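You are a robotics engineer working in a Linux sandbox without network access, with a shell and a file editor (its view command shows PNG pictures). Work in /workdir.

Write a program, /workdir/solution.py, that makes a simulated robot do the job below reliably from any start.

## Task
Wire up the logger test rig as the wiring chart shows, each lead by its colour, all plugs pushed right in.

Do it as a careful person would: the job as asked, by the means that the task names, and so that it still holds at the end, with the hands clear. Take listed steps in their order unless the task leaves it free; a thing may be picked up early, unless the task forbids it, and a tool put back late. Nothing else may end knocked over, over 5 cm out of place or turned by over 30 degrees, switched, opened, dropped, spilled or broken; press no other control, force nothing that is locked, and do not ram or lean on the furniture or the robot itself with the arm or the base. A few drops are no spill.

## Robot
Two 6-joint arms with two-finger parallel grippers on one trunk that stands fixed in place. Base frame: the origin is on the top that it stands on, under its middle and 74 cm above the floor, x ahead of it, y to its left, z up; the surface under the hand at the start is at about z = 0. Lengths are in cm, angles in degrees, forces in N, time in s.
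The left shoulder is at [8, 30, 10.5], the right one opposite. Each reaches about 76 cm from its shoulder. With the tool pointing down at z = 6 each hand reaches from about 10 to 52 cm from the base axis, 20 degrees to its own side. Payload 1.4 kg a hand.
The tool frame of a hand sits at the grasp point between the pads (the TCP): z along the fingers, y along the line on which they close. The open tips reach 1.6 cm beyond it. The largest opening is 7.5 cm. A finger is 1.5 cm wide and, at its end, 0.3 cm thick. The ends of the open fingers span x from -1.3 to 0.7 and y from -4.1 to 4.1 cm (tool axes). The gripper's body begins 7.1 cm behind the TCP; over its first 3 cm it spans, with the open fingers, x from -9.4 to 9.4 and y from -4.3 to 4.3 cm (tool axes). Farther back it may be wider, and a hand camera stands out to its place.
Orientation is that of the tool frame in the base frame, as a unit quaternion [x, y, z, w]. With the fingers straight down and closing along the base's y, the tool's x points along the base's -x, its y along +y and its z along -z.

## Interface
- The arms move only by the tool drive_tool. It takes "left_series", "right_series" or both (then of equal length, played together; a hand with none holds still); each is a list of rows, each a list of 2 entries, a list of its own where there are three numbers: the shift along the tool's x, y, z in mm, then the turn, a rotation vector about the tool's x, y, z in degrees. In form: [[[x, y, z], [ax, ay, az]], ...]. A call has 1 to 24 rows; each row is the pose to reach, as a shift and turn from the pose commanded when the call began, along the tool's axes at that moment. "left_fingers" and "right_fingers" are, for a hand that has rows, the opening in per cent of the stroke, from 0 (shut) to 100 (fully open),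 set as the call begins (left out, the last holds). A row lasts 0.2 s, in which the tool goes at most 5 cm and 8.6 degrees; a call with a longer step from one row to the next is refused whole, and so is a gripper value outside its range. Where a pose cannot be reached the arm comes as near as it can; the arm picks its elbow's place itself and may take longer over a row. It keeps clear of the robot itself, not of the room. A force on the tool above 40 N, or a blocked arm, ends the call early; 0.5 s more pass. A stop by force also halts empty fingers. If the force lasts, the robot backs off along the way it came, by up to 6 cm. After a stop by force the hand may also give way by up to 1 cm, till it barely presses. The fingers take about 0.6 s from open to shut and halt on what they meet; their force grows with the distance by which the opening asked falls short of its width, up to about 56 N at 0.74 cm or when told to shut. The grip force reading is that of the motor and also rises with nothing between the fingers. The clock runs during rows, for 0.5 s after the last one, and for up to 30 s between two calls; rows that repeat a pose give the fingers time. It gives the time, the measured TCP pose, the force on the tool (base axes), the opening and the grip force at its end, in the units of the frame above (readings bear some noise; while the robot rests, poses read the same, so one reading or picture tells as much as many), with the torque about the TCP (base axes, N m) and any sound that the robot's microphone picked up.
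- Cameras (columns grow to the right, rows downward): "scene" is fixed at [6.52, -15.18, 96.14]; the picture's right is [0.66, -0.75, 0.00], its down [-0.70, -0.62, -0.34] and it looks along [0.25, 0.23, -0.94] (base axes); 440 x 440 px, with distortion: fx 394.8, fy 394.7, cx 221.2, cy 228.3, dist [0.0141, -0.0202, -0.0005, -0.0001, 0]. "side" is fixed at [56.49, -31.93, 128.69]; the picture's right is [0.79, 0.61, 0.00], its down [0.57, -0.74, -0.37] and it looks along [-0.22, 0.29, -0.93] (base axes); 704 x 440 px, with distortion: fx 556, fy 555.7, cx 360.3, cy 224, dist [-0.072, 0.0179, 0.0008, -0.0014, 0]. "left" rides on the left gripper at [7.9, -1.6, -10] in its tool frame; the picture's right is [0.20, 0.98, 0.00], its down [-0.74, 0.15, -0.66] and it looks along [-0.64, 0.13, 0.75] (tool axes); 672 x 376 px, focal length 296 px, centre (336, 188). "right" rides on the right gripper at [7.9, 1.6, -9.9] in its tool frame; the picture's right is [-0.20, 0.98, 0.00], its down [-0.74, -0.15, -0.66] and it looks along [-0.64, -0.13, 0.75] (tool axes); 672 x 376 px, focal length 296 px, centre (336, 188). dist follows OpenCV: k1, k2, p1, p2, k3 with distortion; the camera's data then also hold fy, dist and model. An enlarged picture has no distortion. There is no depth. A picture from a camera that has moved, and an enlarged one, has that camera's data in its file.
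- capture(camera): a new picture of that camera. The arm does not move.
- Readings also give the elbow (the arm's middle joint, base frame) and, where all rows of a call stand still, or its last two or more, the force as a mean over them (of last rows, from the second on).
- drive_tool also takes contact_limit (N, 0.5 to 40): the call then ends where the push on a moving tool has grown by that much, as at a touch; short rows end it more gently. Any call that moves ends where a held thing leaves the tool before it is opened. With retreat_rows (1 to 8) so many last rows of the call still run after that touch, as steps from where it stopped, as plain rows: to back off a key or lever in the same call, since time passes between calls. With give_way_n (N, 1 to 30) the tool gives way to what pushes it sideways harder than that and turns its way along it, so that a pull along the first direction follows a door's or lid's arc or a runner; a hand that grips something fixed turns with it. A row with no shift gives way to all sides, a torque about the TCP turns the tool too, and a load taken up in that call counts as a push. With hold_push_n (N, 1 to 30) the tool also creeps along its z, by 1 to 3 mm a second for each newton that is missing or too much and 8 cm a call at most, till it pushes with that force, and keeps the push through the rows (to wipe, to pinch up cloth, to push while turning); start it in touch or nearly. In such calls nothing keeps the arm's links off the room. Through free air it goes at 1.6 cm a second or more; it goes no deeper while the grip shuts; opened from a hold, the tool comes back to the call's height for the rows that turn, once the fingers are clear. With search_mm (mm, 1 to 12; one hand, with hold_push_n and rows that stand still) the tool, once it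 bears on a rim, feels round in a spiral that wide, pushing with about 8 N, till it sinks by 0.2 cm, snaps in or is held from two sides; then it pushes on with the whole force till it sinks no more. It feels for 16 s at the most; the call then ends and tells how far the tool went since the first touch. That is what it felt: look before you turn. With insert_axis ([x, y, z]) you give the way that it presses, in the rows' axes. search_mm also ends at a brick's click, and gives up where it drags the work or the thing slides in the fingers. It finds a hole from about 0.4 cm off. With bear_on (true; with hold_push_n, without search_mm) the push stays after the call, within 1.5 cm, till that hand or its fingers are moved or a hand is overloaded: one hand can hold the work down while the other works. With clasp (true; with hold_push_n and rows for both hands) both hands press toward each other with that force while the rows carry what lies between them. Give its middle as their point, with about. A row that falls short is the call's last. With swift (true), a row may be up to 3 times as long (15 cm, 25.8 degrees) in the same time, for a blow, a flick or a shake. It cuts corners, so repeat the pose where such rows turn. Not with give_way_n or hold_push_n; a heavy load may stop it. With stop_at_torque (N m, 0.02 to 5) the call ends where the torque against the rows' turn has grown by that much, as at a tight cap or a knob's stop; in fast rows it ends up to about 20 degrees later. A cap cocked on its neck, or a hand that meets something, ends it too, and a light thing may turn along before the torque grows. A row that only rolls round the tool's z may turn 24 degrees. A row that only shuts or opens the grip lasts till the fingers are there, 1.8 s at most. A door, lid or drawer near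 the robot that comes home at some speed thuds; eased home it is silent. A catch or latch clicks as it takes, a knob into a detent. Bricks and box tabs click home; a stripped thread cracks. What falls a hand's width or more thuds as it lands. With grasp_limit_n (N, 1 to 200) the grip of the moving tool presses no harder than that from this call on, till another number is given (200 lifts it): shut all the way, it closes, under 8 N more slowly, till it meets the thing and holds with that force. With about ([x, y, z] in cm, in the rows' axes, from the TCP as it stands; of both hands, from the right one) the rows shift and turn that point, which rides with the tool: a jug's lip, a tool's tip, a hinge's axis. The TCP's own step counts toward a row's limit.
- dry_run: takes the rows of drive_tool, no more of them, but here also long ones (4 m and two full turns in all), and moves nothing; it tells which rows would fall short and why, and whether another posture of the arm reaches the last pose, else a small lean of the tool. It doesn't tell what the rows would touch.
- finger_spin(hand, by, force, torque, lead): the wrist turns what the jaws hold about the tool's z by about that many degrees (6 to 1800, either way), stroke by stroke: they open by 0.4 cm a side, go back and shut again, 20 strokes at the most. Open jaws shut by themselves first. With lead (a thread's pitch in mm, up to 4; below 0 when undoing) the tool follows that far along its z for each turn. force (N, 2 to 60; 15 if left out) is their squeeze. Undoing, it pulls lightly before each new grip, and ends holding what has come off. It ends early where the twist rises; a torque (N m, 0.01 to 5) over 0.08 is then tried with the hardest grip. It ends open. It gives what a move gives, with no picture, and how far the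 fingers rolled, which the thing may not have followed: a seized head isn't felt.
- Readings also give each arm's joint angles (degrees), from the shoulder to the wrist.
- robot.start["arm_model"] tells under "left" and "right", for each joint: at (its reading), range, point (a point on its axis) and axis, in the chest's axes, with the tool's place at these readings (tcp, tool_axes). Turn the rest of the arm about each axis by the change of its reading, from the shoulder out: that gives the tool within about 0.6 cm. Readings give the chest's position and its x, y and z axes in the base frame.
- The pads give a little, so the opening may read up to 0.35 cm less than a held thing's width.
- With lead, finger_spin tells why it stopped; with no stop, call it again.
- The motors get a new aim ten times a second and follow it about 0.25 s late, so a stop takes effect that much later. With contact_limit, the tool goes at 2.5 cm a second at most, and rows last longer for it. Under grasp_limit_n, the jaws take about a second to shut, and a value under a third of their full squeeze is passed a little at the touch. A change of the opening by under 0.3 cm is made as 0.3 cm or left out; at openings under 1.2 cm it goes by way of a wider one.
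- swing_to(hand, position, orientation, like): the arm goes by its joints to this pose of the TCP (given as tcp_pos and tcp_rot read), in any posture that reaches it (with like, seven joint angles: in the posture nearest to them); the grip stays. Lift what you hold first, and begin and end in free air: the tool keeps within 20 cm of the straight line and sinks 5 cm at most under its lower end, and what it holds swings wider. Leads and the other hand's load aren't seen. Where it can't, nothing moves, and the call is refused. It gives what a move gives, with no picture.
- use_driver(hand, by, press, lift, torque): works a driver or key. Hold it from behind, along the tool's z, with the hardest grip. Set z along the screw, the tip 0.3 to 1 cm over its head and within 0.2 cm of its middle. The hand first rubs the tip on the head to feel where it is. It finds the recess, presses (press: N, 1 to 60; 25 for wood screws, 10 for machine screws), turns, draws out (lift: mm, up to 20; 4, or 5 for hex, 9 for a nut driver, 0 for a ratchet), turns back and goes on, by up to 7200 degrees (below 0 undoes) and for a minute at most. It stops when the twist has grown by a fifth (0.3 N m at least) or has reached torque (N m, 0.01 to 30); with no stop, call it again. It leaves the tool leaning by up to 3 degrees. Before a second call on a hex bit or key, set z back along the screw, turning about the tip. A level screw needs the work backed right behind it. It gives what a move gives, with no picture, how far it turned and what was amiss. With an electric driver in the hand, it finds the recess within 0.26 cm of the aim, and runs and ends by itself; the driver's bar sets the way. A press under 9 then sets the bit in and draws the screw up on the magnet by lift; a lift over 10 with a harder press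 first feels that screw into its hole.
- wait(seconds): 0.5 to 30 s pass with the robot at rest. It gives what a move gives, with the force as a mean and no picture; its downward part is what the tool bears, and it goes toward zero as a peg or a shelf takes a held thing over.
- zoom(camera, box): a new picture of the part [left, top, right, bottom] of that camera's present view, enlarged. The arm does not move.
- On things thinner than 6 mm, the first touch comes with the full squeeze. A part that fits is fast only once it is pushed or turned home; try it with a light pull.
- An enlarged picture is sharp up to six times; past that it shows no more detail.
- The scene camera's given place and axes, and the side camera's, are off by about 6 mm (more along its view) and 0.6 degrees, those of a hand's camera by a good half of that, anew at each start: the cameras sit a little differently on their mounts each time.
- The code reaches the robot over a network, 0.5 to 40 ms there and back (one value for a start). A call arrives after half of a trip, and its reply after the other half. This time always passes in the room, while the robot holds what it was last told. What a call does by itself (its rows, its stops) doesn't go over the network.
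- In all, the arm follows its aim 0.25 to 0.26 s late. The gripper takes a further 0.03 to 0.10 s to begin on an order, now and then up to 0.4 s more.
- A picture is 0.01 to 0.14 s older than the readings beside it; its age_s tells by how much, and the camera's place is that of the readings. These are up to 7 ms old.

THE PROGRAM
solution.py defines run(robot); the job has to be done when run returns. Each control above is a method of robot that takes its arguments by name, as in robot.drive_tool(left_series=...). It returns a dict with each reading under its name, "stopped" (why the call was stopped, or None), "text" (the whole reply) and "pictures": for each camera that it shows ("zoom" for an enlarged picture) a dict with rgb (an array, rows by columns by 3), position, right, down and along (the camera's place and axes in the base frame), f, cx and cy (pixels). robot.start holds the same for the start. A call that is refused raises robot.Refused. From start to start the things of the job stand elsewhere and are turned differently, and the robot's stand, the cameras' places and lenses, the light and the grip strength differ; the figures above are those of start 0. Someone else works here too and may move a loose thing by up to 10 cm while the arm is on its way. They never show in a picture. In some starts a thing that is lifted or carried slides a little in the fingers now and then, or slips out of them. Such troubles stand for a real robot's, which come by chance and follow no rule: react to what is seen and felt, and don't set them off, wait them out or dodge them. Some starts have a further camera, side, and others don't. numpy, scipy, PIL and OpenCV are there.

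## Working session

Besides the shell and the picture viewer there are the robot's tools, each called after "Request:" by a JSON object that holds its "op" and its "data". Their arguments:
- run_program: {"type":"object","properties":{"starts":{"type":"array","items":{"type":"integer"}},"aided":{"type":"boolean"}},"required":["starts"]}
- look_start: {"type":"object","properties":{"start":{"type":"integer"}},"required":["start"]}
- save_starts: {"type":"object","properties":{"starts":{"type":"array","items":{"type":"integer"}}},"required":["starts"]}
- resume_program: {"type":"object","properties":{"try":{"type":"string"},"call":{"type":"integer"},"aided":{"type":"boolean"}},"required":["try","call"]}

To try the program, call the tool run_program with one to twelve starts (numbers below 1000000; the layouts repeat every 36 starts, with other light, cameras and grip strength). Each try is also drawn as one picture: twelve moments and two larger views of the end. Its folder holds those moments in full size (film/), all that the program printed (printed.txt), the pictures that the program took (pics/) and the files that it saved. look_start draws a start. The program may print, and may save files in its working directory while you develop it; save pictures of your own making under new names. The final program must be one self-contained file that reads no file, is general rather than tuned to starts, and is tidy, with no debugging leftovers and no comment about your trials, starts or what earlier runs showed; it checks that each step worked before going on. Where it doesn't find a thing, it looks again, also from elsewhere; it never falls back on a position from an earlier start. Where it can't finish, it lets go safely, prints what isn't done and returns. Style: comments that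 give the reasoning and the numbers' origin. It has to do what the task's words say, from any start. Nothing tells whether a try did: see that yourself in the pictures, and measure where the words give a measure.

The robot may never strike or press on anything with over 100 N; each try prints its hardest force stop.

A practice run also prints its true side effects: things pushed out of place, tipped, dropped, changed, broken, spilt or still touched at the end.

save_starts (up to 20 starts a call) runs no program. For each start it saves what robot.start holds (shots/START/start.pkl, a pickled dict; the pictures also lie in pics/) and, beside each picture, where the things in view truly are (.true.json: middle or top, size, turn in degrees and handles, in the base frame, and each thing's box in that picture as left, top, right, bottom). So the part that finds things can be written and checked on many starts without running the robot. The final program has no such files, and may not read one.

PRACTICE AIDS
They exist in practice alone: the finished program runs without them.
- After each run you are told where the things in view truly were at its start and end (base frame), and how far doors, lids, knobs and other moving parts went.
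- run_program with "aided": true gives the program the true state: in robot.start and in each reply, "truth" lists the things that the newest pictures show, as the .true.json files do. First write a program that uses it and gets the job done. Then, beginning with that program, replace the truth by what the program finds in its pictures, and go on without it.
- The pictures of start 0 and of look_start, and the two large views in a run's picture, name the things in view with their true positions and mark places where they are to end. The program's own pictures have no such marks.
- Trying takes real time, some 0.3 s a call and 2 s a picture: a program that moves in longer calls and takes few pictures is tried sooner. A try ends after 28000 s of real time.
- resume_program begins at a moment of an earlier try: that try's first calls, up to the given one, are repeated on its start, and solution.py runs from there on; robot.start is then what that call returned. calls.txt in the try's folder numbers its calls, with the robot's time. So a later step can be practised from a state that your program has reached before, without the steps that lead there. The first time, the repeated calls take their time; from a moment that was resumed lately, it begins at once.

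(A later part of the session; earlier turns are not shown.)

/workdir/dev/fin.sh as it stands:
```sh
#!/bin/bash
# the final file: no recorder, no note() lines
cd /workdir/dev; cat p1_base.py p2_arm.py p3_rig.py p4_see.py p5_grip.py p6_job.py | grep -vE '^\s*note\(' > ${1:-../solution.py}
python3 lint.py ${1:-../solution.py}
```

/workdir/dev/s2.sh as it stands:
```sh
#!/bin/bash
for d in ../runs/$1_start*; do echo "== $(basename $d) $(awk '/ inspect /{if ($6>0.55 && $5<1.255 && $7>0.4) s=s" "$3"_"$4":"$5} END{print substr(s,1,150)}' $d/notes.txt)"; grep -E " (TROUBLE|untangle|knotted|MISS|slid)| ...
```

Request:
{"op": "run_program", "data": {"starts": [236,237,238,239,240,241,242,243,244,245,246,247], "aided": true}}

```text
start 236: the program ran to its end; ended at 1006 s after 956 calls; force stops 0; side effects: none; picture: runs/050_start236/film.png
truly, at the start (base frame, cm): red patch lead middle [24.2, 25.7, 0.3]; red patch plug middle [34.3, 28.3, 0.6], turned -86.0 degrees; red patch plug middle [34.5, 24.3, 0.6], turned -87.0 degrees; black patch lead middle [27.2, 10.6, 0.3]; black patch plug middle [37.4, 13.1, 0.6], turned -87.0 degrees; black patch plug middle [37.6, 9.1, 0.6], turned -87.0 degrees; blue patch lead middle [27.6, 37.7, 0.3]; blue patch plug middle [37.7, 40.5, 0.6], turned -86.0 degrees; blue patch plug middle [38.0, 36.5, 0.6], turned -86.0 degrees; yellow patch lead middle [30.8, 24.4, 0.4]; yellow patch plug middle [41.2, 24.7, 0.6], turned -99.0 degrees; yellow patch plug middle [40.7, 20.8, 0.6], turned -100.0 degrees; green patch lead middle [22.6, -13.5, 0.3]; green patch plug middle [33.1, -13.7, 0.6], turned -102.0 degrees; green patch plug middle [32.2, -17.7, 0.6], turned -102.0 degrees; orange patch lead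 middle [27.0, -0.2, 0.3]
truly, at the end (base frame, cm): red patch lead middle [35.9, 28.2, 2.3]; red patch plug middle [44.6, 37.4, 4.6], turned -89.0 degrees; red patch plug middle [44.8, 19.0, 4.6], turned -90.0 degrees; black patch lead middle [38.4, 24.6, 4.4]; black patch plug middle [44.7, 34.0, 4.6], turned -89.0 degrees; black patch plug middle [44.9, 15.6, 4.6], turned -90.0 degrees; blue patch lead middle [36.6, 20.1, 3.0]; blue patch plug middle [44.9, 12.2, 4.6], turned -90.0 degrees; blue patch plug middle [44.7, 28.2, 4.6], turned -89.0 degrees; yellow patch lead middle [35.8, 15.7, 2.2]; yellow patch plug middle [44.8, 24.8, 4.6], turned -89.0 degrees; yellow patch plug middle [45.0, 8.8, 4.6], turned -90.0 degrees; green patch lead middle [37.1, -2.6, 3.4]; green patch plug middle [45.2, -10.6, 4.6], turned -90.0 degrees; green patch plug middle [45.0, 5.4, 4.6], turned -89.0 degrees; orange patch lead middle [35.2, -2.6, 2.6]
Setback with red: stopped in row 3 (left hand): the held thing left the tool; the commanded pose is now the measured one
Setback with black: a lead has caught
All 14 plugs are right in.

start 237: the program ran to its end; ended at 967 s after 890 calls; force stops 0; side effects: none; picture: runs/050_start237/film.png
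truly, at the start (base frame, cm): red patch lead middle [27.7, 27.5, 0.4]; red patch plug middle [38.0, 29.6, 0.6], turned -87.0 degrees; red patch plug middle [37.9, 25.6, 0.6], turned -90.0 degrees; black patch lead middle [28.9, 10.8, 0.3]; black patch plug middle [39.3, 12.5, 0.6], turned -92.0 degrees; black patch plug middle [39.2, 8.5, 0.6], turned -92.0 degrees; blue patch lead middle [24.5, 30.3, 0.3]; blue patch plug middle [31.6, 38.4, 0.6], turned -53.0 degrees; blue patch plug middle [32.9, 35.6, 0.6], turned -45.0 degrees; yellow patch lead middle [27.1, 21.5, 0.3]; yellow patch plug middle [37.6, 22.0, 0.6], turned -98.0 degrees; yellow patch plug middle [37.0, 18.1, 0.6], turned -98.0 degrees; green patch lead middle [29.5, -19.2, 0.3]; green patch plug middle [39.8, -17.6, 0.6], turned -87.0 degrees; green patch plug middle [39.8, -21.6, 0.6], turned -94.0 degrees; orange patch lead middle [27.3, 1.4, 0.3]
truly, at the end (base frame, cm): red patch lead middle [34.3, 24.9, 2.9]; red patch plug middle [43.0, 34.7, 4.6], turned -90.0 degrees; red patch plug middle [43.1, 16.3, 4.6], turned -90.0 degrees; black patch lead middle [35.2, 19.9, 2.8]; black patch plug middle [43.0, 31.3, 4.6], turned -89.0 degrees; black patch plug middle [43.1, 12.9, 4.6], turned -90.0 degrees; blue patch lead middle [35.5, 18.3, 3.4]; blue patch plug middle [43.0, 25.5, 4.6], turned -90.0 degrees; blue patch plug middle [43.1, 9.5, 4.6], turned -91.0 degrees; yellow patch lead middle [33.9, 14.6, 2.3]; yellow patch plug middle [43.0, 22.1, 4.6], turned -90.0 degrees; yellow patch plug middle [43.1, 6.1, 4.6], turned -90.0 degrees; green patch lead middle [34.7, -6.0, 3.0]; green patch plug middle [43.1, -13.3, 4.6], turned -90.0 degrees; green patch plug middle [43.1,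 2.7, 4.6], turned -89.0 degrees; orange patch lead middle [33.2, -5.0, 2.6]
All 14 plugs are right in.

start 238: the program ran to its end; ended at 977 s after 941 calls; force stops 0; side effects: none; picture: runs/050_start238/film.png
truly, at the start (base frame, cm): red patch lead middle [28.7, 22.7, 0.3]; red patch plug middle [39.3, 23.6, 0.6], turned -103.0 degrees; red patch plug middle [38.4, 19.7, 0.6], turned -103.0 degrees; black patch lead middle [26.1, 5.5, 0.3]; black patch plug middle [36.4, 7.8, 0.6], turned -88.0 degrees; black patch plug middle [36.5, 3.8, 0.6], turned -88.0 degrees; blue patch lead middle [22.5, 27.5, 0.3]; blue patch plug middle [32.9, 29.4, 0.6], turned -91.0 degrees; blue patch plug middle [32.8, 25.4, 0.6], turned -91.0 degrees; yellow patch lead middle [28.4, 13.6, 0.3]; yellow patch plug middle [38.6, 16.2, 0.6], turned -87.0 degrees; yellow patch plug middle [38.8, 12.2, 0.6], turned -87.0 degrees; green patch lead middle [25.9, -22.4, 0.3]; green patch plug middle [35.3, -17.7, 0.6], turned -74.0 degrees; green patch plug middle [36.3, -21.5, 0.6], turned -74.0 degrees; orange patch lead middle [25.3, -5.0, 0.3]
truly, at the end (base frame, cm): red patch lead middle [34.5, 23.9, 2.8]; red patch plug middle [43.2, 33.7, 4.6], turned -88.0 degrees; red patch plug middle [43.7, 15.3, 4.6], turned -89.0 degrees; black patch lead middle [35.2, 20.6, 3.0]; black patch plug middle [43.8, 12.0, 4.6], turned -89.0 degrees; black patch plug middle [43.3, 30.3, 4.6], turned -88.0 degrees; blue patch lead middle [34.7, 18.4, 2.9]; blue patch plug middle [43.4, 24.5, 4.6], turned -89.0 degrees; blue patch plug middle [43.8, 8.6, 4.6], turned -89.0 degrees; yellow patch lead middle [34.7, 13.4, 2.4]; yellow patch plug middle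 [43.5, 21.1, 4.6], turned -88.0 degrees; yellow patch plug middle [43.9, 5.2, 4.6], turned -89.0 degrees; green patch lead middle [35.4, -6.9, 3.7]; green patch plug middle [44.4, -14.2, 4.6], turned -89.0 degrees; green patch plug middle [44.0, 1.7, 4.6], turned -88.0 degrees; orange patch lead middle [34.4, -5.6, 2.6]
Setback with black: a lead has caught on the pin
All 14 plugs are right in.

start 239: the program ran to its end; ended at 995 s after 930 calls; force stops 0; side effects: none; picture: runs/050_start239/film.png
truly, at the start (base frame, cm): red patch lead middle [28.3, 33.6, 0.3]; red patch plug middle [38.7, 34.5, 0.6], turned -96.0 degrees; red patch plug middle [38.3, 30.5, 0.6], turned -96.0 degrees; black patch lead middle [28.5, 14.7, 0.4]; black patch plug middle [39.2, 16.1, 0.6], turned -88.0 degrees; black patch plug middle [38.4, 12.7, 0.6], turned -90.0 degrees; blue patch lead middle [34.3, 41.9, 0.3]; blue patch plug middle [43.9, 46.3, 0.6], turned -77.0 degrees; blue patch plug middle [44.8, 42.4, 0.6], turned -77.0 degrees; yellow patch lead middle [28.7, 17.8, 0.3]; yellow patch plug middle [36.4, 24.9, 0.6], turned -60.0 degrees; yellow patch plug middle [38.5, 21.5, 0.6], turned -56.0 degrees; green patch lead middle [28.7, -13.9, 0.3]; green patch plug middle [38.3, -9.5, 0.6], turned -77.0 degrees; green patch plug middle [39.3, -13.4, 0.6], turned -77.0 degrees; orange patch lead middle [28.6, 7.5, 0.3]
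truly, at the end (base frame, cm): red patch lead middle [34.0, 26.9, 2.5]; red patch plug middle [43.0, 36.2, 4.6], turned -90.0 degrees; red patch plug middle [42.8, 17.8, 4.6], turned -91.0 degrees; black patch lead middle [34.6, 22.6, 3.5]; black patch plug middle [42.8, 14.4, 4.6], turned 90.0 degrees; black patch plug middle [42.9, 32.8, 4.6], turned -90.0 degrees; blue patch lead middle [34.0, 19.8, 3.7]; blue patch plug middle [42.8, 11.0, 4.6], turned -91.0 degrees; blue patch plug middle [42.9, 27.0, 4.6], turned -90.0 degrees; yellow patch lead middle [33.6, 15.8, 2.4]; yellow patch plug middle [42.9, 23.6, 4.6], turned -90.0 degrees; yellow patch plug middle [42.8, 7.6, 4.6], turned -91.0 degrees; green patch lead middle [33.6, -3.4, 2.4]; green patch plug middle [42.7, 4.2, 4.6], turned -90.0 degrees; green patch plug middle [42.6, -11.8, 4.6], turned -91.0 degrees; orange patch lead middle [33.5, -3.7, 2.9]
Setback with black: the fingers did not close on the plug alone
All 14 plugs are right in.

start 240: the program ran to its end; ended at 979 s after 947 calls; force stops 0; side effects: none; picture: runs/050_start240/film.png
truly, at the start (base frame, cm): red patch lead middle [18.8, 15.2, 0.3]; red patch plug middle [28.7, 18.6, 0.6], turned -82.0 degrees; red patch plug middle [29.2, 14.6, 0.6], turned -82.0 degrees; black patch lead middle [25.3, -2.8, 0.3]; black patch plug middle [35.1, 0.8, 0.6], turned -81.0 degrees; black patch plug middle [35.8, -3.1, 0.6], turned -81.0 degrees; blue patch lead middle [20.2, 31.4, 0.3]; blue patch plug middle [30.7, 30.7, 0.6], turned -105.0 degrees; blue patch plug middle [29.7, 26.8, 0.6], turned -105.0 degrees; yellow patch lead middle [25.0, 7.4, 0.3]; yellow patch plug middle [35.3, 9.2, 0.6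], turned -91.0 degrees; yellow patch plug middle [35.2, 5.2, 0.6], turned -91.0 degrees; green patch lead middle [24.5, -27.0, 0.3]; green patch plug middle [34.0, -22.5, 0.6], turned -76.0 degrees; green patch plug middle [35.0, -26.4, 0.6], turned -76.0 degrees; orange patch lead middle [23.8, -9.1, 0.3]
truly, at the end (base frame, cm): red patch lead middle [30.7, 16.3, 2.4]; red patch plug middle [39.6, 25.5, 4.6], turned -89.0 degrees; red patch plug middle [39.7, 7.1, 4.6], turned -90.0 degrees; black patch lead middle [33.8, 12.9, 3.9]; black patch plug middle [39.6, 22.1, 4.6], turned -89.0 degrees; black patch plug middle [39.7, 3.7, 4.6], turned -90.0 degrees; blue patch lead middle [30.9, 9.1, 3.6]; blue patch plug middle [39.7, 0.3, 4.6], turned -90.0 degrees; blue patch plug middle [39.6, 16.3, 4.6], turned -90.0 degrees; yellow patch lead middle [30.5, 4.9, 2.2]; yellow patch plug middle [39.7, 12.9, 4.6], turned -90.0 degrees; yellow patch plug middle [39.7, -3.1, 4.6], turned -90.0 degrees; green patch lead middle [30.5, -14.3, 2.7]; green patch plug middle [39.7, -6.5, 4.6], turned -88.0 degrees; green patch plug middle [39.8, -22.5, 4.6], turned -90.0 degrees; orange patch lead middle [29.9, -14.7, 2.6]
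All 14 plugs are right in.

start 241: the program ran to its end; ended at 1037 s after 952 calls; force stops 0; side effects: none; picture: runs/050_start241/film.png
truly, at the start (base frame, cm): red patch lead middle [27.9, 22.1, 0.3]; red patch plug middle [38.0, 25.0, 0.6], turned -85.0 degrees; red patch plug middle [38.4, 21.0, 0.6], turned -85.0 degrees; black patch lead middle [25.2, 8.7, 0.3]; black patch plug middle [35.5, 6.7, 0.6], turned -108.0 degrees; black patch plug middle [34.0, 3.0, 0.6], turned -113.0 degrees; blue patch lead middle [36.9, 31.0, 0.3]; blue patch plug middle [44.6, 38.2, 0.6], turned -58.0 degrees; blue patch plug middle [46.7, 34.8, 0.6], turned -58.0 degrees; yellow patch lead middle [25.9, 16.1, 0.3]; yellow patch plug middle [36.2, 17.5, 0.6], turned -89.0 degrees; yellow patch plug middle [36.1, 13.6, 0.6], turned -95.0 degrees; green patch lead middle [19.2, -16.8, 0.3]; green patch plug middle [29.7, -15.9, 0.6], turned -96.0 degrees; green patch plug middle [29.2, -19.9, 0.6], turned -96.0 degrees; orange patch lead middle [27.3, -3.6, 0.3]
truly, at the end (base frame, cm): red patch lead middle [35.8, 18.6, 2.6]; red patch plug middle [44.9, 27.5, 4.6], turned -91.0 degrees; red patch plug middle [44.4, 9.2, 4.6], turned -92.0 degrees; black patch lead middle [37.2, 15.2, 2.9]; black patch plug middle [44.4, 5.8, 4.6], turned -92.0 degrees; black patch plug middle [44.8, 24.1, 4.6], turned -91.0 degrees; blue patch lead middle [36.1, 10.7, 3.7]; blue patch plug middle [44.3, 2.4, 4.6], turned -92.0 degrees; blue patch plug middle [44.7, 18.3, 4.6], turned -91.0 degrees; yellow patch lead middle [35.1, 7.2, 2.4]; yellow patch plug middle [44.6, 14.9, 4.6], turned -91.0 degrees; yellow patch plug middle [44.2, -1.0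, 4.6], turned -92.0 degrees; green patch lead middle [34.5, -12.1, 2.8]; green patch plug middle [44.1, -4.5, 4.6], turned -91.0 degrees; green patch plug middle [43.7, -20.5, 4.6], turned -91.0 degrees; orange patch lead middle [34.0, -12.2, 2.4]
All 14 plugs are right in.

start 242: the program ran to its end; ended at 958 s after 903 calls; force stops 0; side effects: none; picture: runs/050_start242/film.png
truly, at the start (base frame, cm): red patch lead middle [25.3, 16.6, 0.3]; red patch plug middle [35.3, 19.7, 0.6], turned -85.0 degrees; red patch plug middle [35.8, 15.7, 0.6], turned -85.0 degrees; black patch lead middle [22.6, 2.0, 0.3]; black patch plug middle [33.1, 1.2, 0.6], turned -105.0 degrees; black patch plug middle [32.0, -2.7, 0.6], turned -105.0 degrees; blue patch lead middle [37.3, 25.4, 0.3]; blue patch plug middle [44.3, 33.2, 0.6], turned -53.0 degrees; blue patch plug middle [46.7, 30.0, 0.6], turned -53.0 degrees; yellow patch lead middle [22.3, 13.1, 0.4]; yellow patch plug middle [32.7, 10.6, 0.6], turned -109.0 degrees; yellow patch plug middle [31.0, 8.0, 0.6], turned -111.0 degrees; green patch lead middle [24.3, -31.3, 0.3]; green patch plug middle [33.0, -25.4, 0.6], turned -66.0 degrees; green patch plug middle [34.6, -29.0, 0.6], turned -66.0 degrees; orange patch lead middle [23.9, -10.1, 0.3]
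truly, at the end (base frame, cm): red patch lead middle [31.1, 13.0, 2.6]; red patch plug middle [40.1, 21.7, 4.6], turned -91.0 degrees; red patch plug middle [39.8, 3.3, 4.6], turned -91.0 degrees; black patch lead middle [32.5, 9.0, 3.0]; black patch plug middle [39.8, -0.1, 4.6], turned -91.0 degrees; black patch plug middle [40.0, 18.3, 4.6], turned -90.0 degrees; blue patch lead middle [31.4, 4.9, 3.7]; blue patch plug middle [39.7, -3.5, 4.6], turned -91.0 degrees; blue patch plug middle [39.9, 12.5, 4.6], turned -91.0 degrees; yellow patch lead middle [30.7, 1.9, 2.4]; yellow patch plug middle [39.9, 9.1, 4.6], turned -91.0 degrees; yellow patch plug middle [39.6, -6.9, 4.6], turned -91.0 degrees; green patch lead middle [30.3, -19.1, 2.6]; green patch plug middle [39.6, -10.3, 4.6], turned -90.0 degrees; green patch plug middle [39.4, -26.3, 4.6], turned -91.0 degrees; orange patch lead middle [30.4, -17.8, 2.6]
All 14 plugs are right in.

start 243: the program ran to its end; ended at 989 s after 917 calls; force stops 0; side effects: none; picture: runs/050_start243/film.png
truly, at the start (base frame, cm): red patch lead middle [20.6, 18.7, 0.3]; red patch plug middle [31.1, 19.8, 0.6], turned -95.0 degrees; red patch plug middle [30.7, 15.8, 0.6], turned -95.0 degrees; black patch lead middle [23.0, 3.1, 0.3]; black patch plug middle [33.5, 2.5, 0.6], turned -104.0 degrees; black patch plug middle [32.6, -1.4, 0.6], turned -104.0 degrees; blue patch lead middle [22.3, 30.0, 0.3]; blue patch plug middle [32.7, 31.2, 0.6], turned -95.0 degrees; blue patch plug middle [32.4, 27.2, 0.6], turned -95.0 degrees; yellow patch lead middle [22.6, 9.5, 0.3]; yellow patch plug middle [32.8, 11.7, 0.6], turned -89.0 degrees; yellow patch plug middle [32.9, 7.7,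 0.6], turned -89.0 degrees; green patch lead middle [21.0, -29.2, 0.3]; green patch plug middle [30.2, -24.1, 0.6], turned -72.0 degrees; green patch plug middle [31.4, -28.0, 0.6], turned -72.0 degrees; orange patch lead middle [22.1, -4.1, 0.3]
truly, at the end (base frame, cm): red patch lead middle [28.9, 13.5, 2.6]; red patch plug middle [37.6, 22.4, 4.6], turned -89.0 degrees; red patch plug middle [38.0, 4.0, 4.6], turned -89.0 degrees; black patch lead middle [30.4, 9.5, 3.0]; black patch plug middle [38.0, 0.6, 4.6], turned -89.0 degrees; black patch plug middle [37.7, 19.0, 4.6], turned -88.0 degrees; blue patch lead middle [29.8, 5.2, 3.2]; blue patch plug middle [38.1, -2.8, 4.6], turned -89.0 degrees; blue patch plug middle [37.8, 13.2, 4.6], turned -89.0 degrees; yellow patch lead middle [28.8, 2.7, 2.7]; yellow patch plug middle [37.9, 9.8, 4.6], turned -89.0 degrees; yellow patch plug middle [38.1, -6.1, 4.6], turned -89.0 degrees; green patch lead middle [29.2, -18.9, 2.6]; green patch plug middle [38.2, -9.6, 4.6], turned -88.0 degrees; green patch plug middle [38.5, -25.6, 4.6], turned -89.0 degrees; orange patch lead middle [29.5, -17.5, 2.3]
Setback with white: the fingers did not close on the plug alone
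All 14 plugs are right in.

start 244: the program ran to its end; ended at 1247 s after 1176 calls; force stops 0; side effects: none; picture: runs/050_start244/film.png
truly, at the start (base frame, cm): red patch lead middle [22.5, 14.7, 0.3]; red patch plug middle [32.6, 17.7, 0.6], turned -85.0 degrees; red patch plug middle [32.9, 13.7, 0.6], turned -85.0 degrees; black patch lead middle [19.2, -1.4, 0.3]; black patch plug middle [29.0, 2.2, 0.6], turned -81.0 degrees; black patch plug middle [29.7, -1.7, 0.6], turned -81.0 degrees; blue patch lead middle [18.5, 29.1, 0.3]; blue patch plug middle [29.0, 27.6, 0.6], turned -110.0 degrees; blue patch plug middle [27.6, 23.8, 0.6], turned -110.0 degrees; yellow patch lead middle [23.9, 8.4, 0.3]; yellow patch plug middle [34.1, 10.4, 0.6], turned -90.0 degrees; yellow patch plug middle [34.1, 6.4, 0.6], turned -90.0 degrees; green patch lead middle [23.1, -28.9, 0.3]; green patch plug middle [33.1, -25.5, 0.6], turned -82.0 degrees; green patch plug middle [33.6, -29.5, 0.6], turned -82.0 degrees; orange patch lead middle [22.1, -7.4, 0.3]
truly, at the end (base frame, cm): red patch lead middle [31.3, 14.7, 5.8]; red patch plug middle [38.7, 26.5, 4.6], turned -90.0 degrees; red patch plug middle [38.3, 8.1, 4.6], turned -91.0 degrees; black patch lead middle [29.7, 13.5, 2.3]; black patch plug middle [38.6, 23.1, 4.6], turned -91.0 degrees; black patch plug middle [38.3, 4.7, 4.6], turned -91.0 degrees; blue patch lead middle [29.9, 10.3, 4.6]; blue patch plug middle [38.2, 1.3, 4.6], turned -91.0 degrees; blue patch plug middle [38.5, 17.3, 4.6], turned -91.0 degrees; yellow patch lead middle [30.6, 9.2, 5.5]; yellow patch plug middle [38.1, -2.0, 4.6], turned -92.0 degrees; yellow patch plug middle [38.4, 13.9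, 4.6], turned -92.0 degrees; green patch lead middle [29.1, -13.6, 3.0]; green patch plug middle [37.7, -21.5, 4.6], turned -92.0 degrees; green patch plug middle [38.1, -5.5, 4.6], turned -90.0 degrees; orange patch lead middle [28.0, -12.3, 3.0]
Setback with red: the plug has moved
Setback with red: a lead has caught
Setback with red: the plug was not where it had been seen
Setback with red: the plug was not where it had been seen
Setback with red: the plug was not where it had been seen
All 14 plugs are right in.

start 245: the program ran to its end; ended at 939 s after 881 calls; force stops 0; side effects: none; picture: runs/050_start245/film.png
truly, at the start (base frame, cm): red patch lead middle [29.5, 16.5, 0.3]; red patch plug middle [39.9, 18.1, 0.6], turned -93.0 degrees; red patch plug middle [39.7, 14.1, 0.6], turned -93.0 degrees; black patch lead middle [28.6, 0.9, 0.3]; black patch plug middle [39.1, 1.0, 0.6], turned -101.0 degrees; black patch plug middle [38.4, -2.9, 0.6], turned -101.0 degrees; blue patch lead middle [31.7, 36.0, 0.3]; blue patch plug middle [41.8, 33.0, 0.6], turned -118.0 degrees; blue patch plug middle [39.9, 29.4, 0.6], turned -118.0 degrees; yellow patch lead middle [29.3, 10.6, 0.3]; yellow patch plug middle [39.8, 10.1, 0.6], turned -104.0 degrees; yellow patch plug middle [38.8, 6.2, 0.6], turned -104.0 degrees; green patch lead middle [27.0, -24.0, 0.4]; green patch plug middle [37.6, -24.9, 0.6], turned -105.0 degrees; green patch plug middle [36.4, -28.6, 0.6], turned -102.0 degrees; orange patch lead middle [27.3, -10.4, 0.3]
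truly, at the end (base frame, cm): red patch lead middle [36.0, 13.3, 2.6]; red patch plug middle [44.8, 23.2, 4.6], turned -91.0 degrees; red patch plug middle [44.3, 4.8, 4.6], turned -92.0 degrees; black patch lead middle [35.5, 10.3, 2.7]; black patch plug middle [44.7, 19.8, 4.6], turned -92.0 degrees; black patch plug middle [44.2, 1.4, 4.6], turned -91.0 degrees; blue patch lead middle [36.1, 6.3, 3.5]; blue patch plug middle [44.1, -2.0, 4.6], turned -92.0 degrees; blue patch plug middle [44.6, 14.0, 4.6], turned -91.0 degrees; yellow patch lead middle [35.9, 4.3, 2.7]; yellow patch plug middle [44.5, 10.6, 4.6], turned -92.0 degrees; yellow patch plug middle [44.0, -5.4, 4.6], turned -92.0 degrees; green patch lead middle [36.8, -16.2, 4.3]; green patch plug middle [43.5, -24.8, 4.6], turned 88.0 degrees; green patch plug middle [43.9, -8.9, 4.6], turned 90.0 degrees; orange patch lead middle [34.9, -16.4, 2.2]
All 14 plugs are right in.

start 246: the program ran to its end; ended at 1169 s after 1084 calls; force stops 0; side effects: none; picture: runs/050_start246/film.png
truly, at the start (base frame, cm): red patch lead middle [25.1, 25.9, 0.3]; red patch plug middle [35.2, 28.9, 0.6], turned -84.0 degrees; red patch plug middle [35.5, 24.9, 0.6], turned -84.0 degrees; black patch lead middle [26.5, 7.6, 0.3]; black patch plug middle [36.4, 11.4, 0.6], turned -78.0 degrees; black patch plug middle [37.0, 7.4, 0.6], turned -84.0 degrees; blue patch lead middle [23.8, 36.1, 0.3]; blue patch plug middle [33.7, 39.9, 0.6], turned -80.0 degrees; blue patch plug middle [34.3, 36.0, 0.6], turned -80.0 degrees; yellow patch lead middle [25.8, 16.4, 0.3]; yellow patch plug middle [35.3, 20.8, 0.6], turned -76.0 degrees; yellow patch plug middle [36.3, 16.9,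 0.6], turned -76.0 degrees; green patch lead middle [20.7, -14.4, 0.3]; green patch plug middle [31.2, -13.7, 0.6], turned -97.0 degrees; green patch plug middle [30.7, -17.7, 0.6], turned -97.0 degrees; orange patch lead middle [26.2, 0.8, 0.3]
truly, at the end (base frame, cm): red patch lead middle [34.3, 28.7, 2.8]; red patch plug middle [42.7, 38.8, 4.6], turned -86.0 degrees; red patch plug middle [43.8, 20.5, 4.6], turned -87.0 degrees; black patch lead middle [35.9, 23.6, 3.9]; black patch plug middle [44.0, 17.1, 4.6], turned -87.0 degrees; black patch plug middle [42.9, 35.4, 4.6], turned 92.0 degrees; blue patch lead middle [36.6, 21.8, 2.9]; blue patch plug middle [44.2, 13.7, 4.6], turned -87.0 degrees; blue patch plug middle [43.2, 29.6, 4.6], turned -86.0 degrees; yellow patch lead middle [34.7, 17.7, 2.4]; yellow patch plug middle [43.4, 26.3, 4.6], turned -86.0 degrees; yellow patch plug middle [44.4, 10.3, 4.6], turned -87.0 degrees; green patch lead middle [36.9, -1.5, 3.4]; green patch plug middle [45.5, -9.1, 4.6], turned -87.0 degrees; green patch plug middle [44.6, 6.9, 4.6], turned -86.0 degrees; orange patch lead middle [35.2, -1.8, 2.4]
Setback with black: the plug has moved
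Setback with black: the plug has moved
All 14 plugs are right in.

start 247: the program ran to its end; ended at 1097 s after 1009 calls; force stops 0; side effects: none; picture: runs/050_start247/film.png
truly, at the start (base frame, cm): red patch lead middle [25.9, 32.2, 0.3]; red patch plug middle [36.3, 34.0, 0.6], turned -91.0 degrees; red patch plug middle [36.2, 30.0, 0.6], turned -91.0 degrees; black patch lead middle [23.2, 13.7, 0.3]; black patch plug middle [33.7, 15.9, 0.6], turned -83.0 degrees; black patch plug middle [33.4, 12.5, 0.6], turned -90.0 degrees; blue patch lead middle [23.3, 40.1, 0.3]; blue patch plug middle [33.3, 43.5, 0.6], turned -83.0 degrees; blue patch plug middle [33.8, 39.5, 0.6], turned -83.0 degrees; yellow patch lead middle [25.5, 22.3, 0.3]; yellow patch plug middle [35.3, 26.1, 0.6], turned -80.0 degrees; yellow patch plug middle [36.0, 22.2, 0.6], turned -80.0 degrees; green patch lead middle [26.2, -13.6, 0.3]; green patch plug middle [35.1, -8.1, 0.6], turned -69.0 degrees; green patch plug middle [36.6, -11.8, 0.6], turned -69.0 degrees; orange patch lead middle [20.3, 7.6, 0.3]
truly, at the end (base frame, cm): red patch lead middle [31.2, 33.8, 2.5]; red patch plug middle [40.2, 42.6, 4.6], turned -90.0 degrees; red patch plug middle [40.0, 24.2, 4.6], turned -91.0 degrees; black patch lead middle [32.7, 30.2, 2.8]; black patch plug middle [40.0, 20.8, 4.6], turned -91.0 degrees; black patch plug middle [40.2, 39.2, 4.6], turned -90.0 degrees; blue patch lead middle [31.1, 25.3, 2.7]; blue patch plug middle [40.1, 33.4, 4.6], turned -90.0 degrees; blue patch plug middle [39.9, 17.4, 4.6], turned -91.0 degrees; yellow patch lead middle [30.8, 22.7, 2.4]; yellow patch plug middle [40.1, 30.0, 4.6], turned -91.0 degrees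; yellow patch plug middle [39.9, 14.0, 4.6], turned -91.0 degrees; green patch lead middle [31.3, 2.3, 2.9]; green patch plug middle [39.7, -5.4, 4.6], turned -91.0 degrees; green patch plug middle [39.9, 10.6, 4.6], turned -90.0 degrees; orange patch lead middle [29.9, 3.5, 2.6]
All 14 plugs are right in.
```

```bash
cd /workdir/dev; ./s2.sh 050
```

```text
== 050_start236  LOGGER_SCL:1.25 RECEIVER_TX:1.25 RECEIVER_TX:1.25
503 TROUBLE red stopped in row 3 (left hand): the held thing left the tool; the commanded pose is no
649 TROUBLE black a lead has caught
933 slid 1 LOGGER RX [-0.27 0.06 0. ]
== 050_start237 
== 050_start238  SENSOR_SCL:1.19 SENSOR_SCL:1.19 SENSOR_SCL:1.17
591 TROUBLE black a lead has caught on the pin
615 slid 1 SUPPLY GND [ 0.23 -0.04 0. ]
621 slid 1 SUPPLY GND [ 0.21 -0.04 0. ]
678 slid 2 SUPPLY GND [ 0.25 -0.04 0. ]
== 050_start239  LOGGER_GND:1.24 LOGGER_GND:1.25 LOGGER_GND:1.25 LOGGER_GND:1.25
645 TROUBLE black the fingers did not close on the plug alone
870 round 13
== 050_start240  LOGGER_TX:1.25 LOGGER_TX:1.24 LOGGER_TX:1.25 LOGGER_TX:1.24 LOGGER_SCL:1.25
875 round 13
== 050_start241 
548 MISS 1.00 0.00 [-12.64 -3.5 12.5 ]
== 050_start242 
== 050_start243 
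267 TROUBLE white the fingers did not close on the plug alone
== 050_start244  SENSOR_SCL:1.25
758 TROUBLE red the plug has moved
789 TROUBLE red a lead has caught
809 untangle LOGGER PWR -13 1
913 TROUBLE red the plug was not where it had been seen
949 TROUBLE red the plug was not where it had been seen
985 TROUBLE red the plug was not where it had been seen
999 untangle LOGGER PWR -13 1
== 050_start245 
== 050_start246  LOGGER_SCL:0.72 LOGGER_SCL:0.71 LOGGER_SCL:0.71 LOGGER_SCL:1.24
864 TROUBLE black the plug has moved
896 TROUBLE black the plug has moved
915 untangle LOGGER GND -19 1
== 050_start247  SENSOR_SDA:1.25 SENSOR_SDA:1.25 LOGGER_SDA:1.25 LOGGER_SDA:1.25 LOGGER_SDA:1.24 LOGGER_SDA:1.25 SENSOR_SDA:1.25
934 round 13
```

```bash
cd /workdir/dev; awk '$1>=809 && $1<=1075' ../runs/050_start244/notes.txt | grep -E " (find|study|TROUBLE|untangle|plan)" | sed -e 's/  */ /g' | cut -c1-150; python3 L.py 050_start244 4 0.72 900:913
```

```text
809 untangle LOGGER PWR -13 1
886 find red [(1.01, [-2.4, 5.2]), (0.99, [-9.7, 8.7]), (0.85, [-12.4, 11.6]), (0.84, [-6.8, 2.5])]
889 find red [(1.13, [-12.1, 11.2]), (1.01, [-2.4, 5.2]), (0.99, [-9.7, 8.7]), (0.84, [-6.8, 2.5])]
892 find red [(1.13, [-12.1, 11.2]), (1.01, [-2.4, 5.2]), (0.99, [-9.7, 8.7]), (0.93, [-8.2, 10.6])]
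895 find red [(1.1, [-3.4, 4.4]), (1.08, [-5.8, 10.1]), (1.01, [-1.7, 10.4]), (0.82, [-8.9, 11.6])]
898 find red [(1.1, [-3.4, 4.4]), (1.08, [-5.8, 10.1]), (1.01, [-1.7, 10.4]), (1.01, [-2.2, 5.1])]
901 find red [(1.15, [-3.5, 5.4]), (1.08, [-5.8, 10.1]), (1.04, [-2.2, 10.6]), (1.02, [-8.6, 9.9])]
913 study red [-4.16 8.88 1.06] 36.35 -0.69 0.30 0.03
913 TROUBLE red the plug was not where it had been seen
916 find red [(0.97, [-2.8, 5.0]), (0.89, [-9.1, 1.8]), (0.76, [-3.4, 0.4])]
919 find red [(0.97, [-2.8, 5.0]), (0.89, [-9.1, 1.8]), (0.88, [-1.8, 7.1]), (0.76, [-3.4, 0.4])]
922 find red [(0.97, [-2.8, 5.0]), (0.94, [-8.5, 11.0]), (0.89, [-9.1, 1.8]), (0.88, [-1.8, 7.1])]
925 find red [(0.97, [-2.8, 5.0]), (0.94, [-8.5, 11.0]), (0.89, [-9.1, 1.8]), (0.89, [-1.8, 7.1])]
928 find red [(0.97, [-2.8, 5.0]), (0.94, [-8.5, 11.0]), (0.89, [-9.1, 1.8]), (0.89, [-1.8, 7.1])]
931 find red [(0.97, [-2.8, 5.0]), (0.94, [-8.5, 11.0]), (0.9, [-10.4, 7.4]), (0.89, [-9.1, 1.8])]
934 find red [(0.97, [-2.8, 5.0]), (0.94, [-8.5, 11.0]), (0.9, [-10.4, 7.4]), (0.89, [-9.1, 1.8])]
937 find red [(1.17, [-12.3, 11.6]), (0.97, [-2.8, 5.0]), (0.94, [-8.5, 11.0]), (0.9, [-10.4, 7.4])]
949 study red [-12.34 11.48 3.2 ] -174.32 0.60 0.36 0.90
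949 TROUBLE red the plug was not where it had been seen
952 find red [(0.99, [-2.9, 4.9]), (0.97, [-8.8, 2.5]), (0.72, [-3.7, -0.5])]
955 find red [(0.99, [-2.9, 4.9]), (0.97, [-8.8, 2.5]), (0.85, [-1.9, 7.1]), (0.72, [-3.7, -0.5])]
958 find red [(0.99, [-2.9, 4.9]), (0.97, [-8.8, 2.5]), (0.91, [-8.4, 11.1]), (0.85, [-1.9, 7.1])]
961 find red [(0.99, [-2.9, 4.9]), (0.97, [-8.8, 2.5]), (0.91, [-8.4, 11.1]), (0.85, [-1.9, 7.1])]
964 find red [(0.99, [-2.9, 4.9]), (0.97, [-8.8, 2.5]), (0.91, [-8.4, 11.1]), (0.87, [-3.8, 7.0])]
967 find red [(1.01, [-2.2, 4.7]), (0.97, [-8.8, 2.5]), (0.91, [-8.4, 11.1]), (0.91, [-10.4, 7.4])]
970 find red [(1.01, [-2.2, 4.7]), (0.97, [-8.8, 2.5]), (0.91, [-8.4, 11.1]), (0.91, [-10.4, 7.4])]
973 find red [(1.05, [-1.8, 3.5]), (1.04, [-12.5, 11.6]), (1.03, [-6.4, 7.4]), (0.97, [-8.8, 2.5])]
985 study red [-2.78 4.39 0.6 ] -42.67 0.00 0.00 0.41
985 TROUBLE red the plug was not where it had been seen
999 untangle LOGGER PWR -13 1
1071 find red []
1074 find red [(1.34, [-5.6, 13.4]), (0.93, [-4.1, 13.0])]
```

View /workdir/dev/v/a.png

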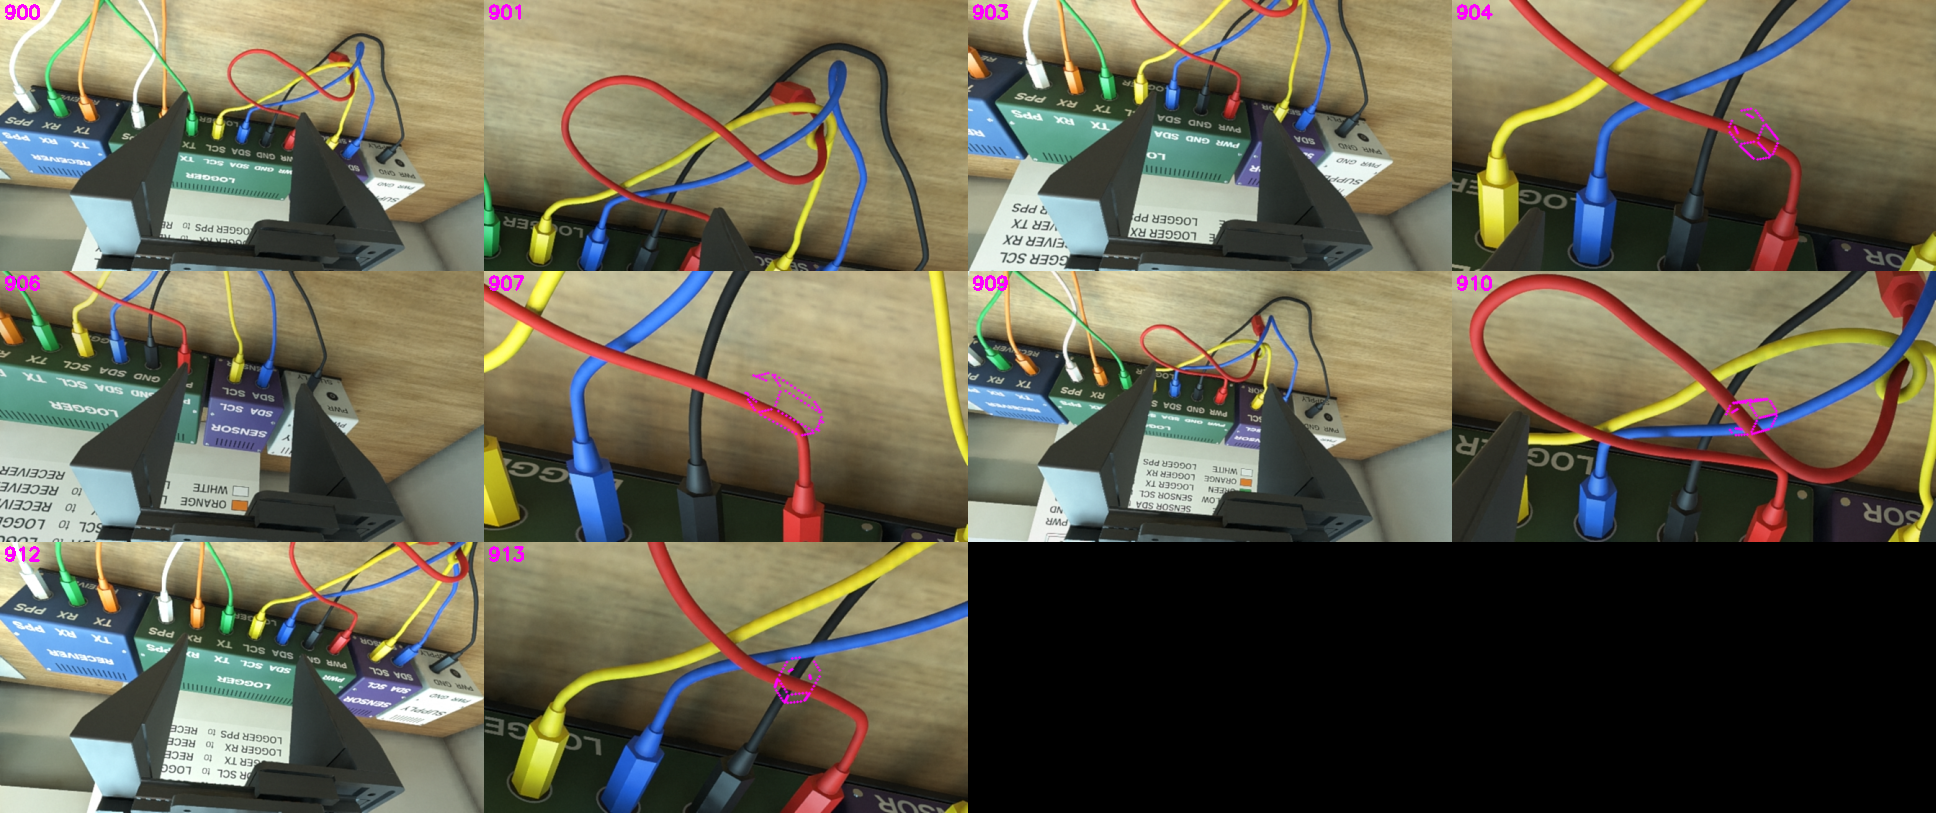

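```bash
cd /workdir/dev; ./fin.sh; grep -cE "note\(|open\(|pickle|truth'" ../solution.py; cp ../solution.py old/final1.py; md5sum ../solution.py
```

```text
1964 lines
0
f54492df1f4c29d7e62abf3433d1065c  ../solution.py
```

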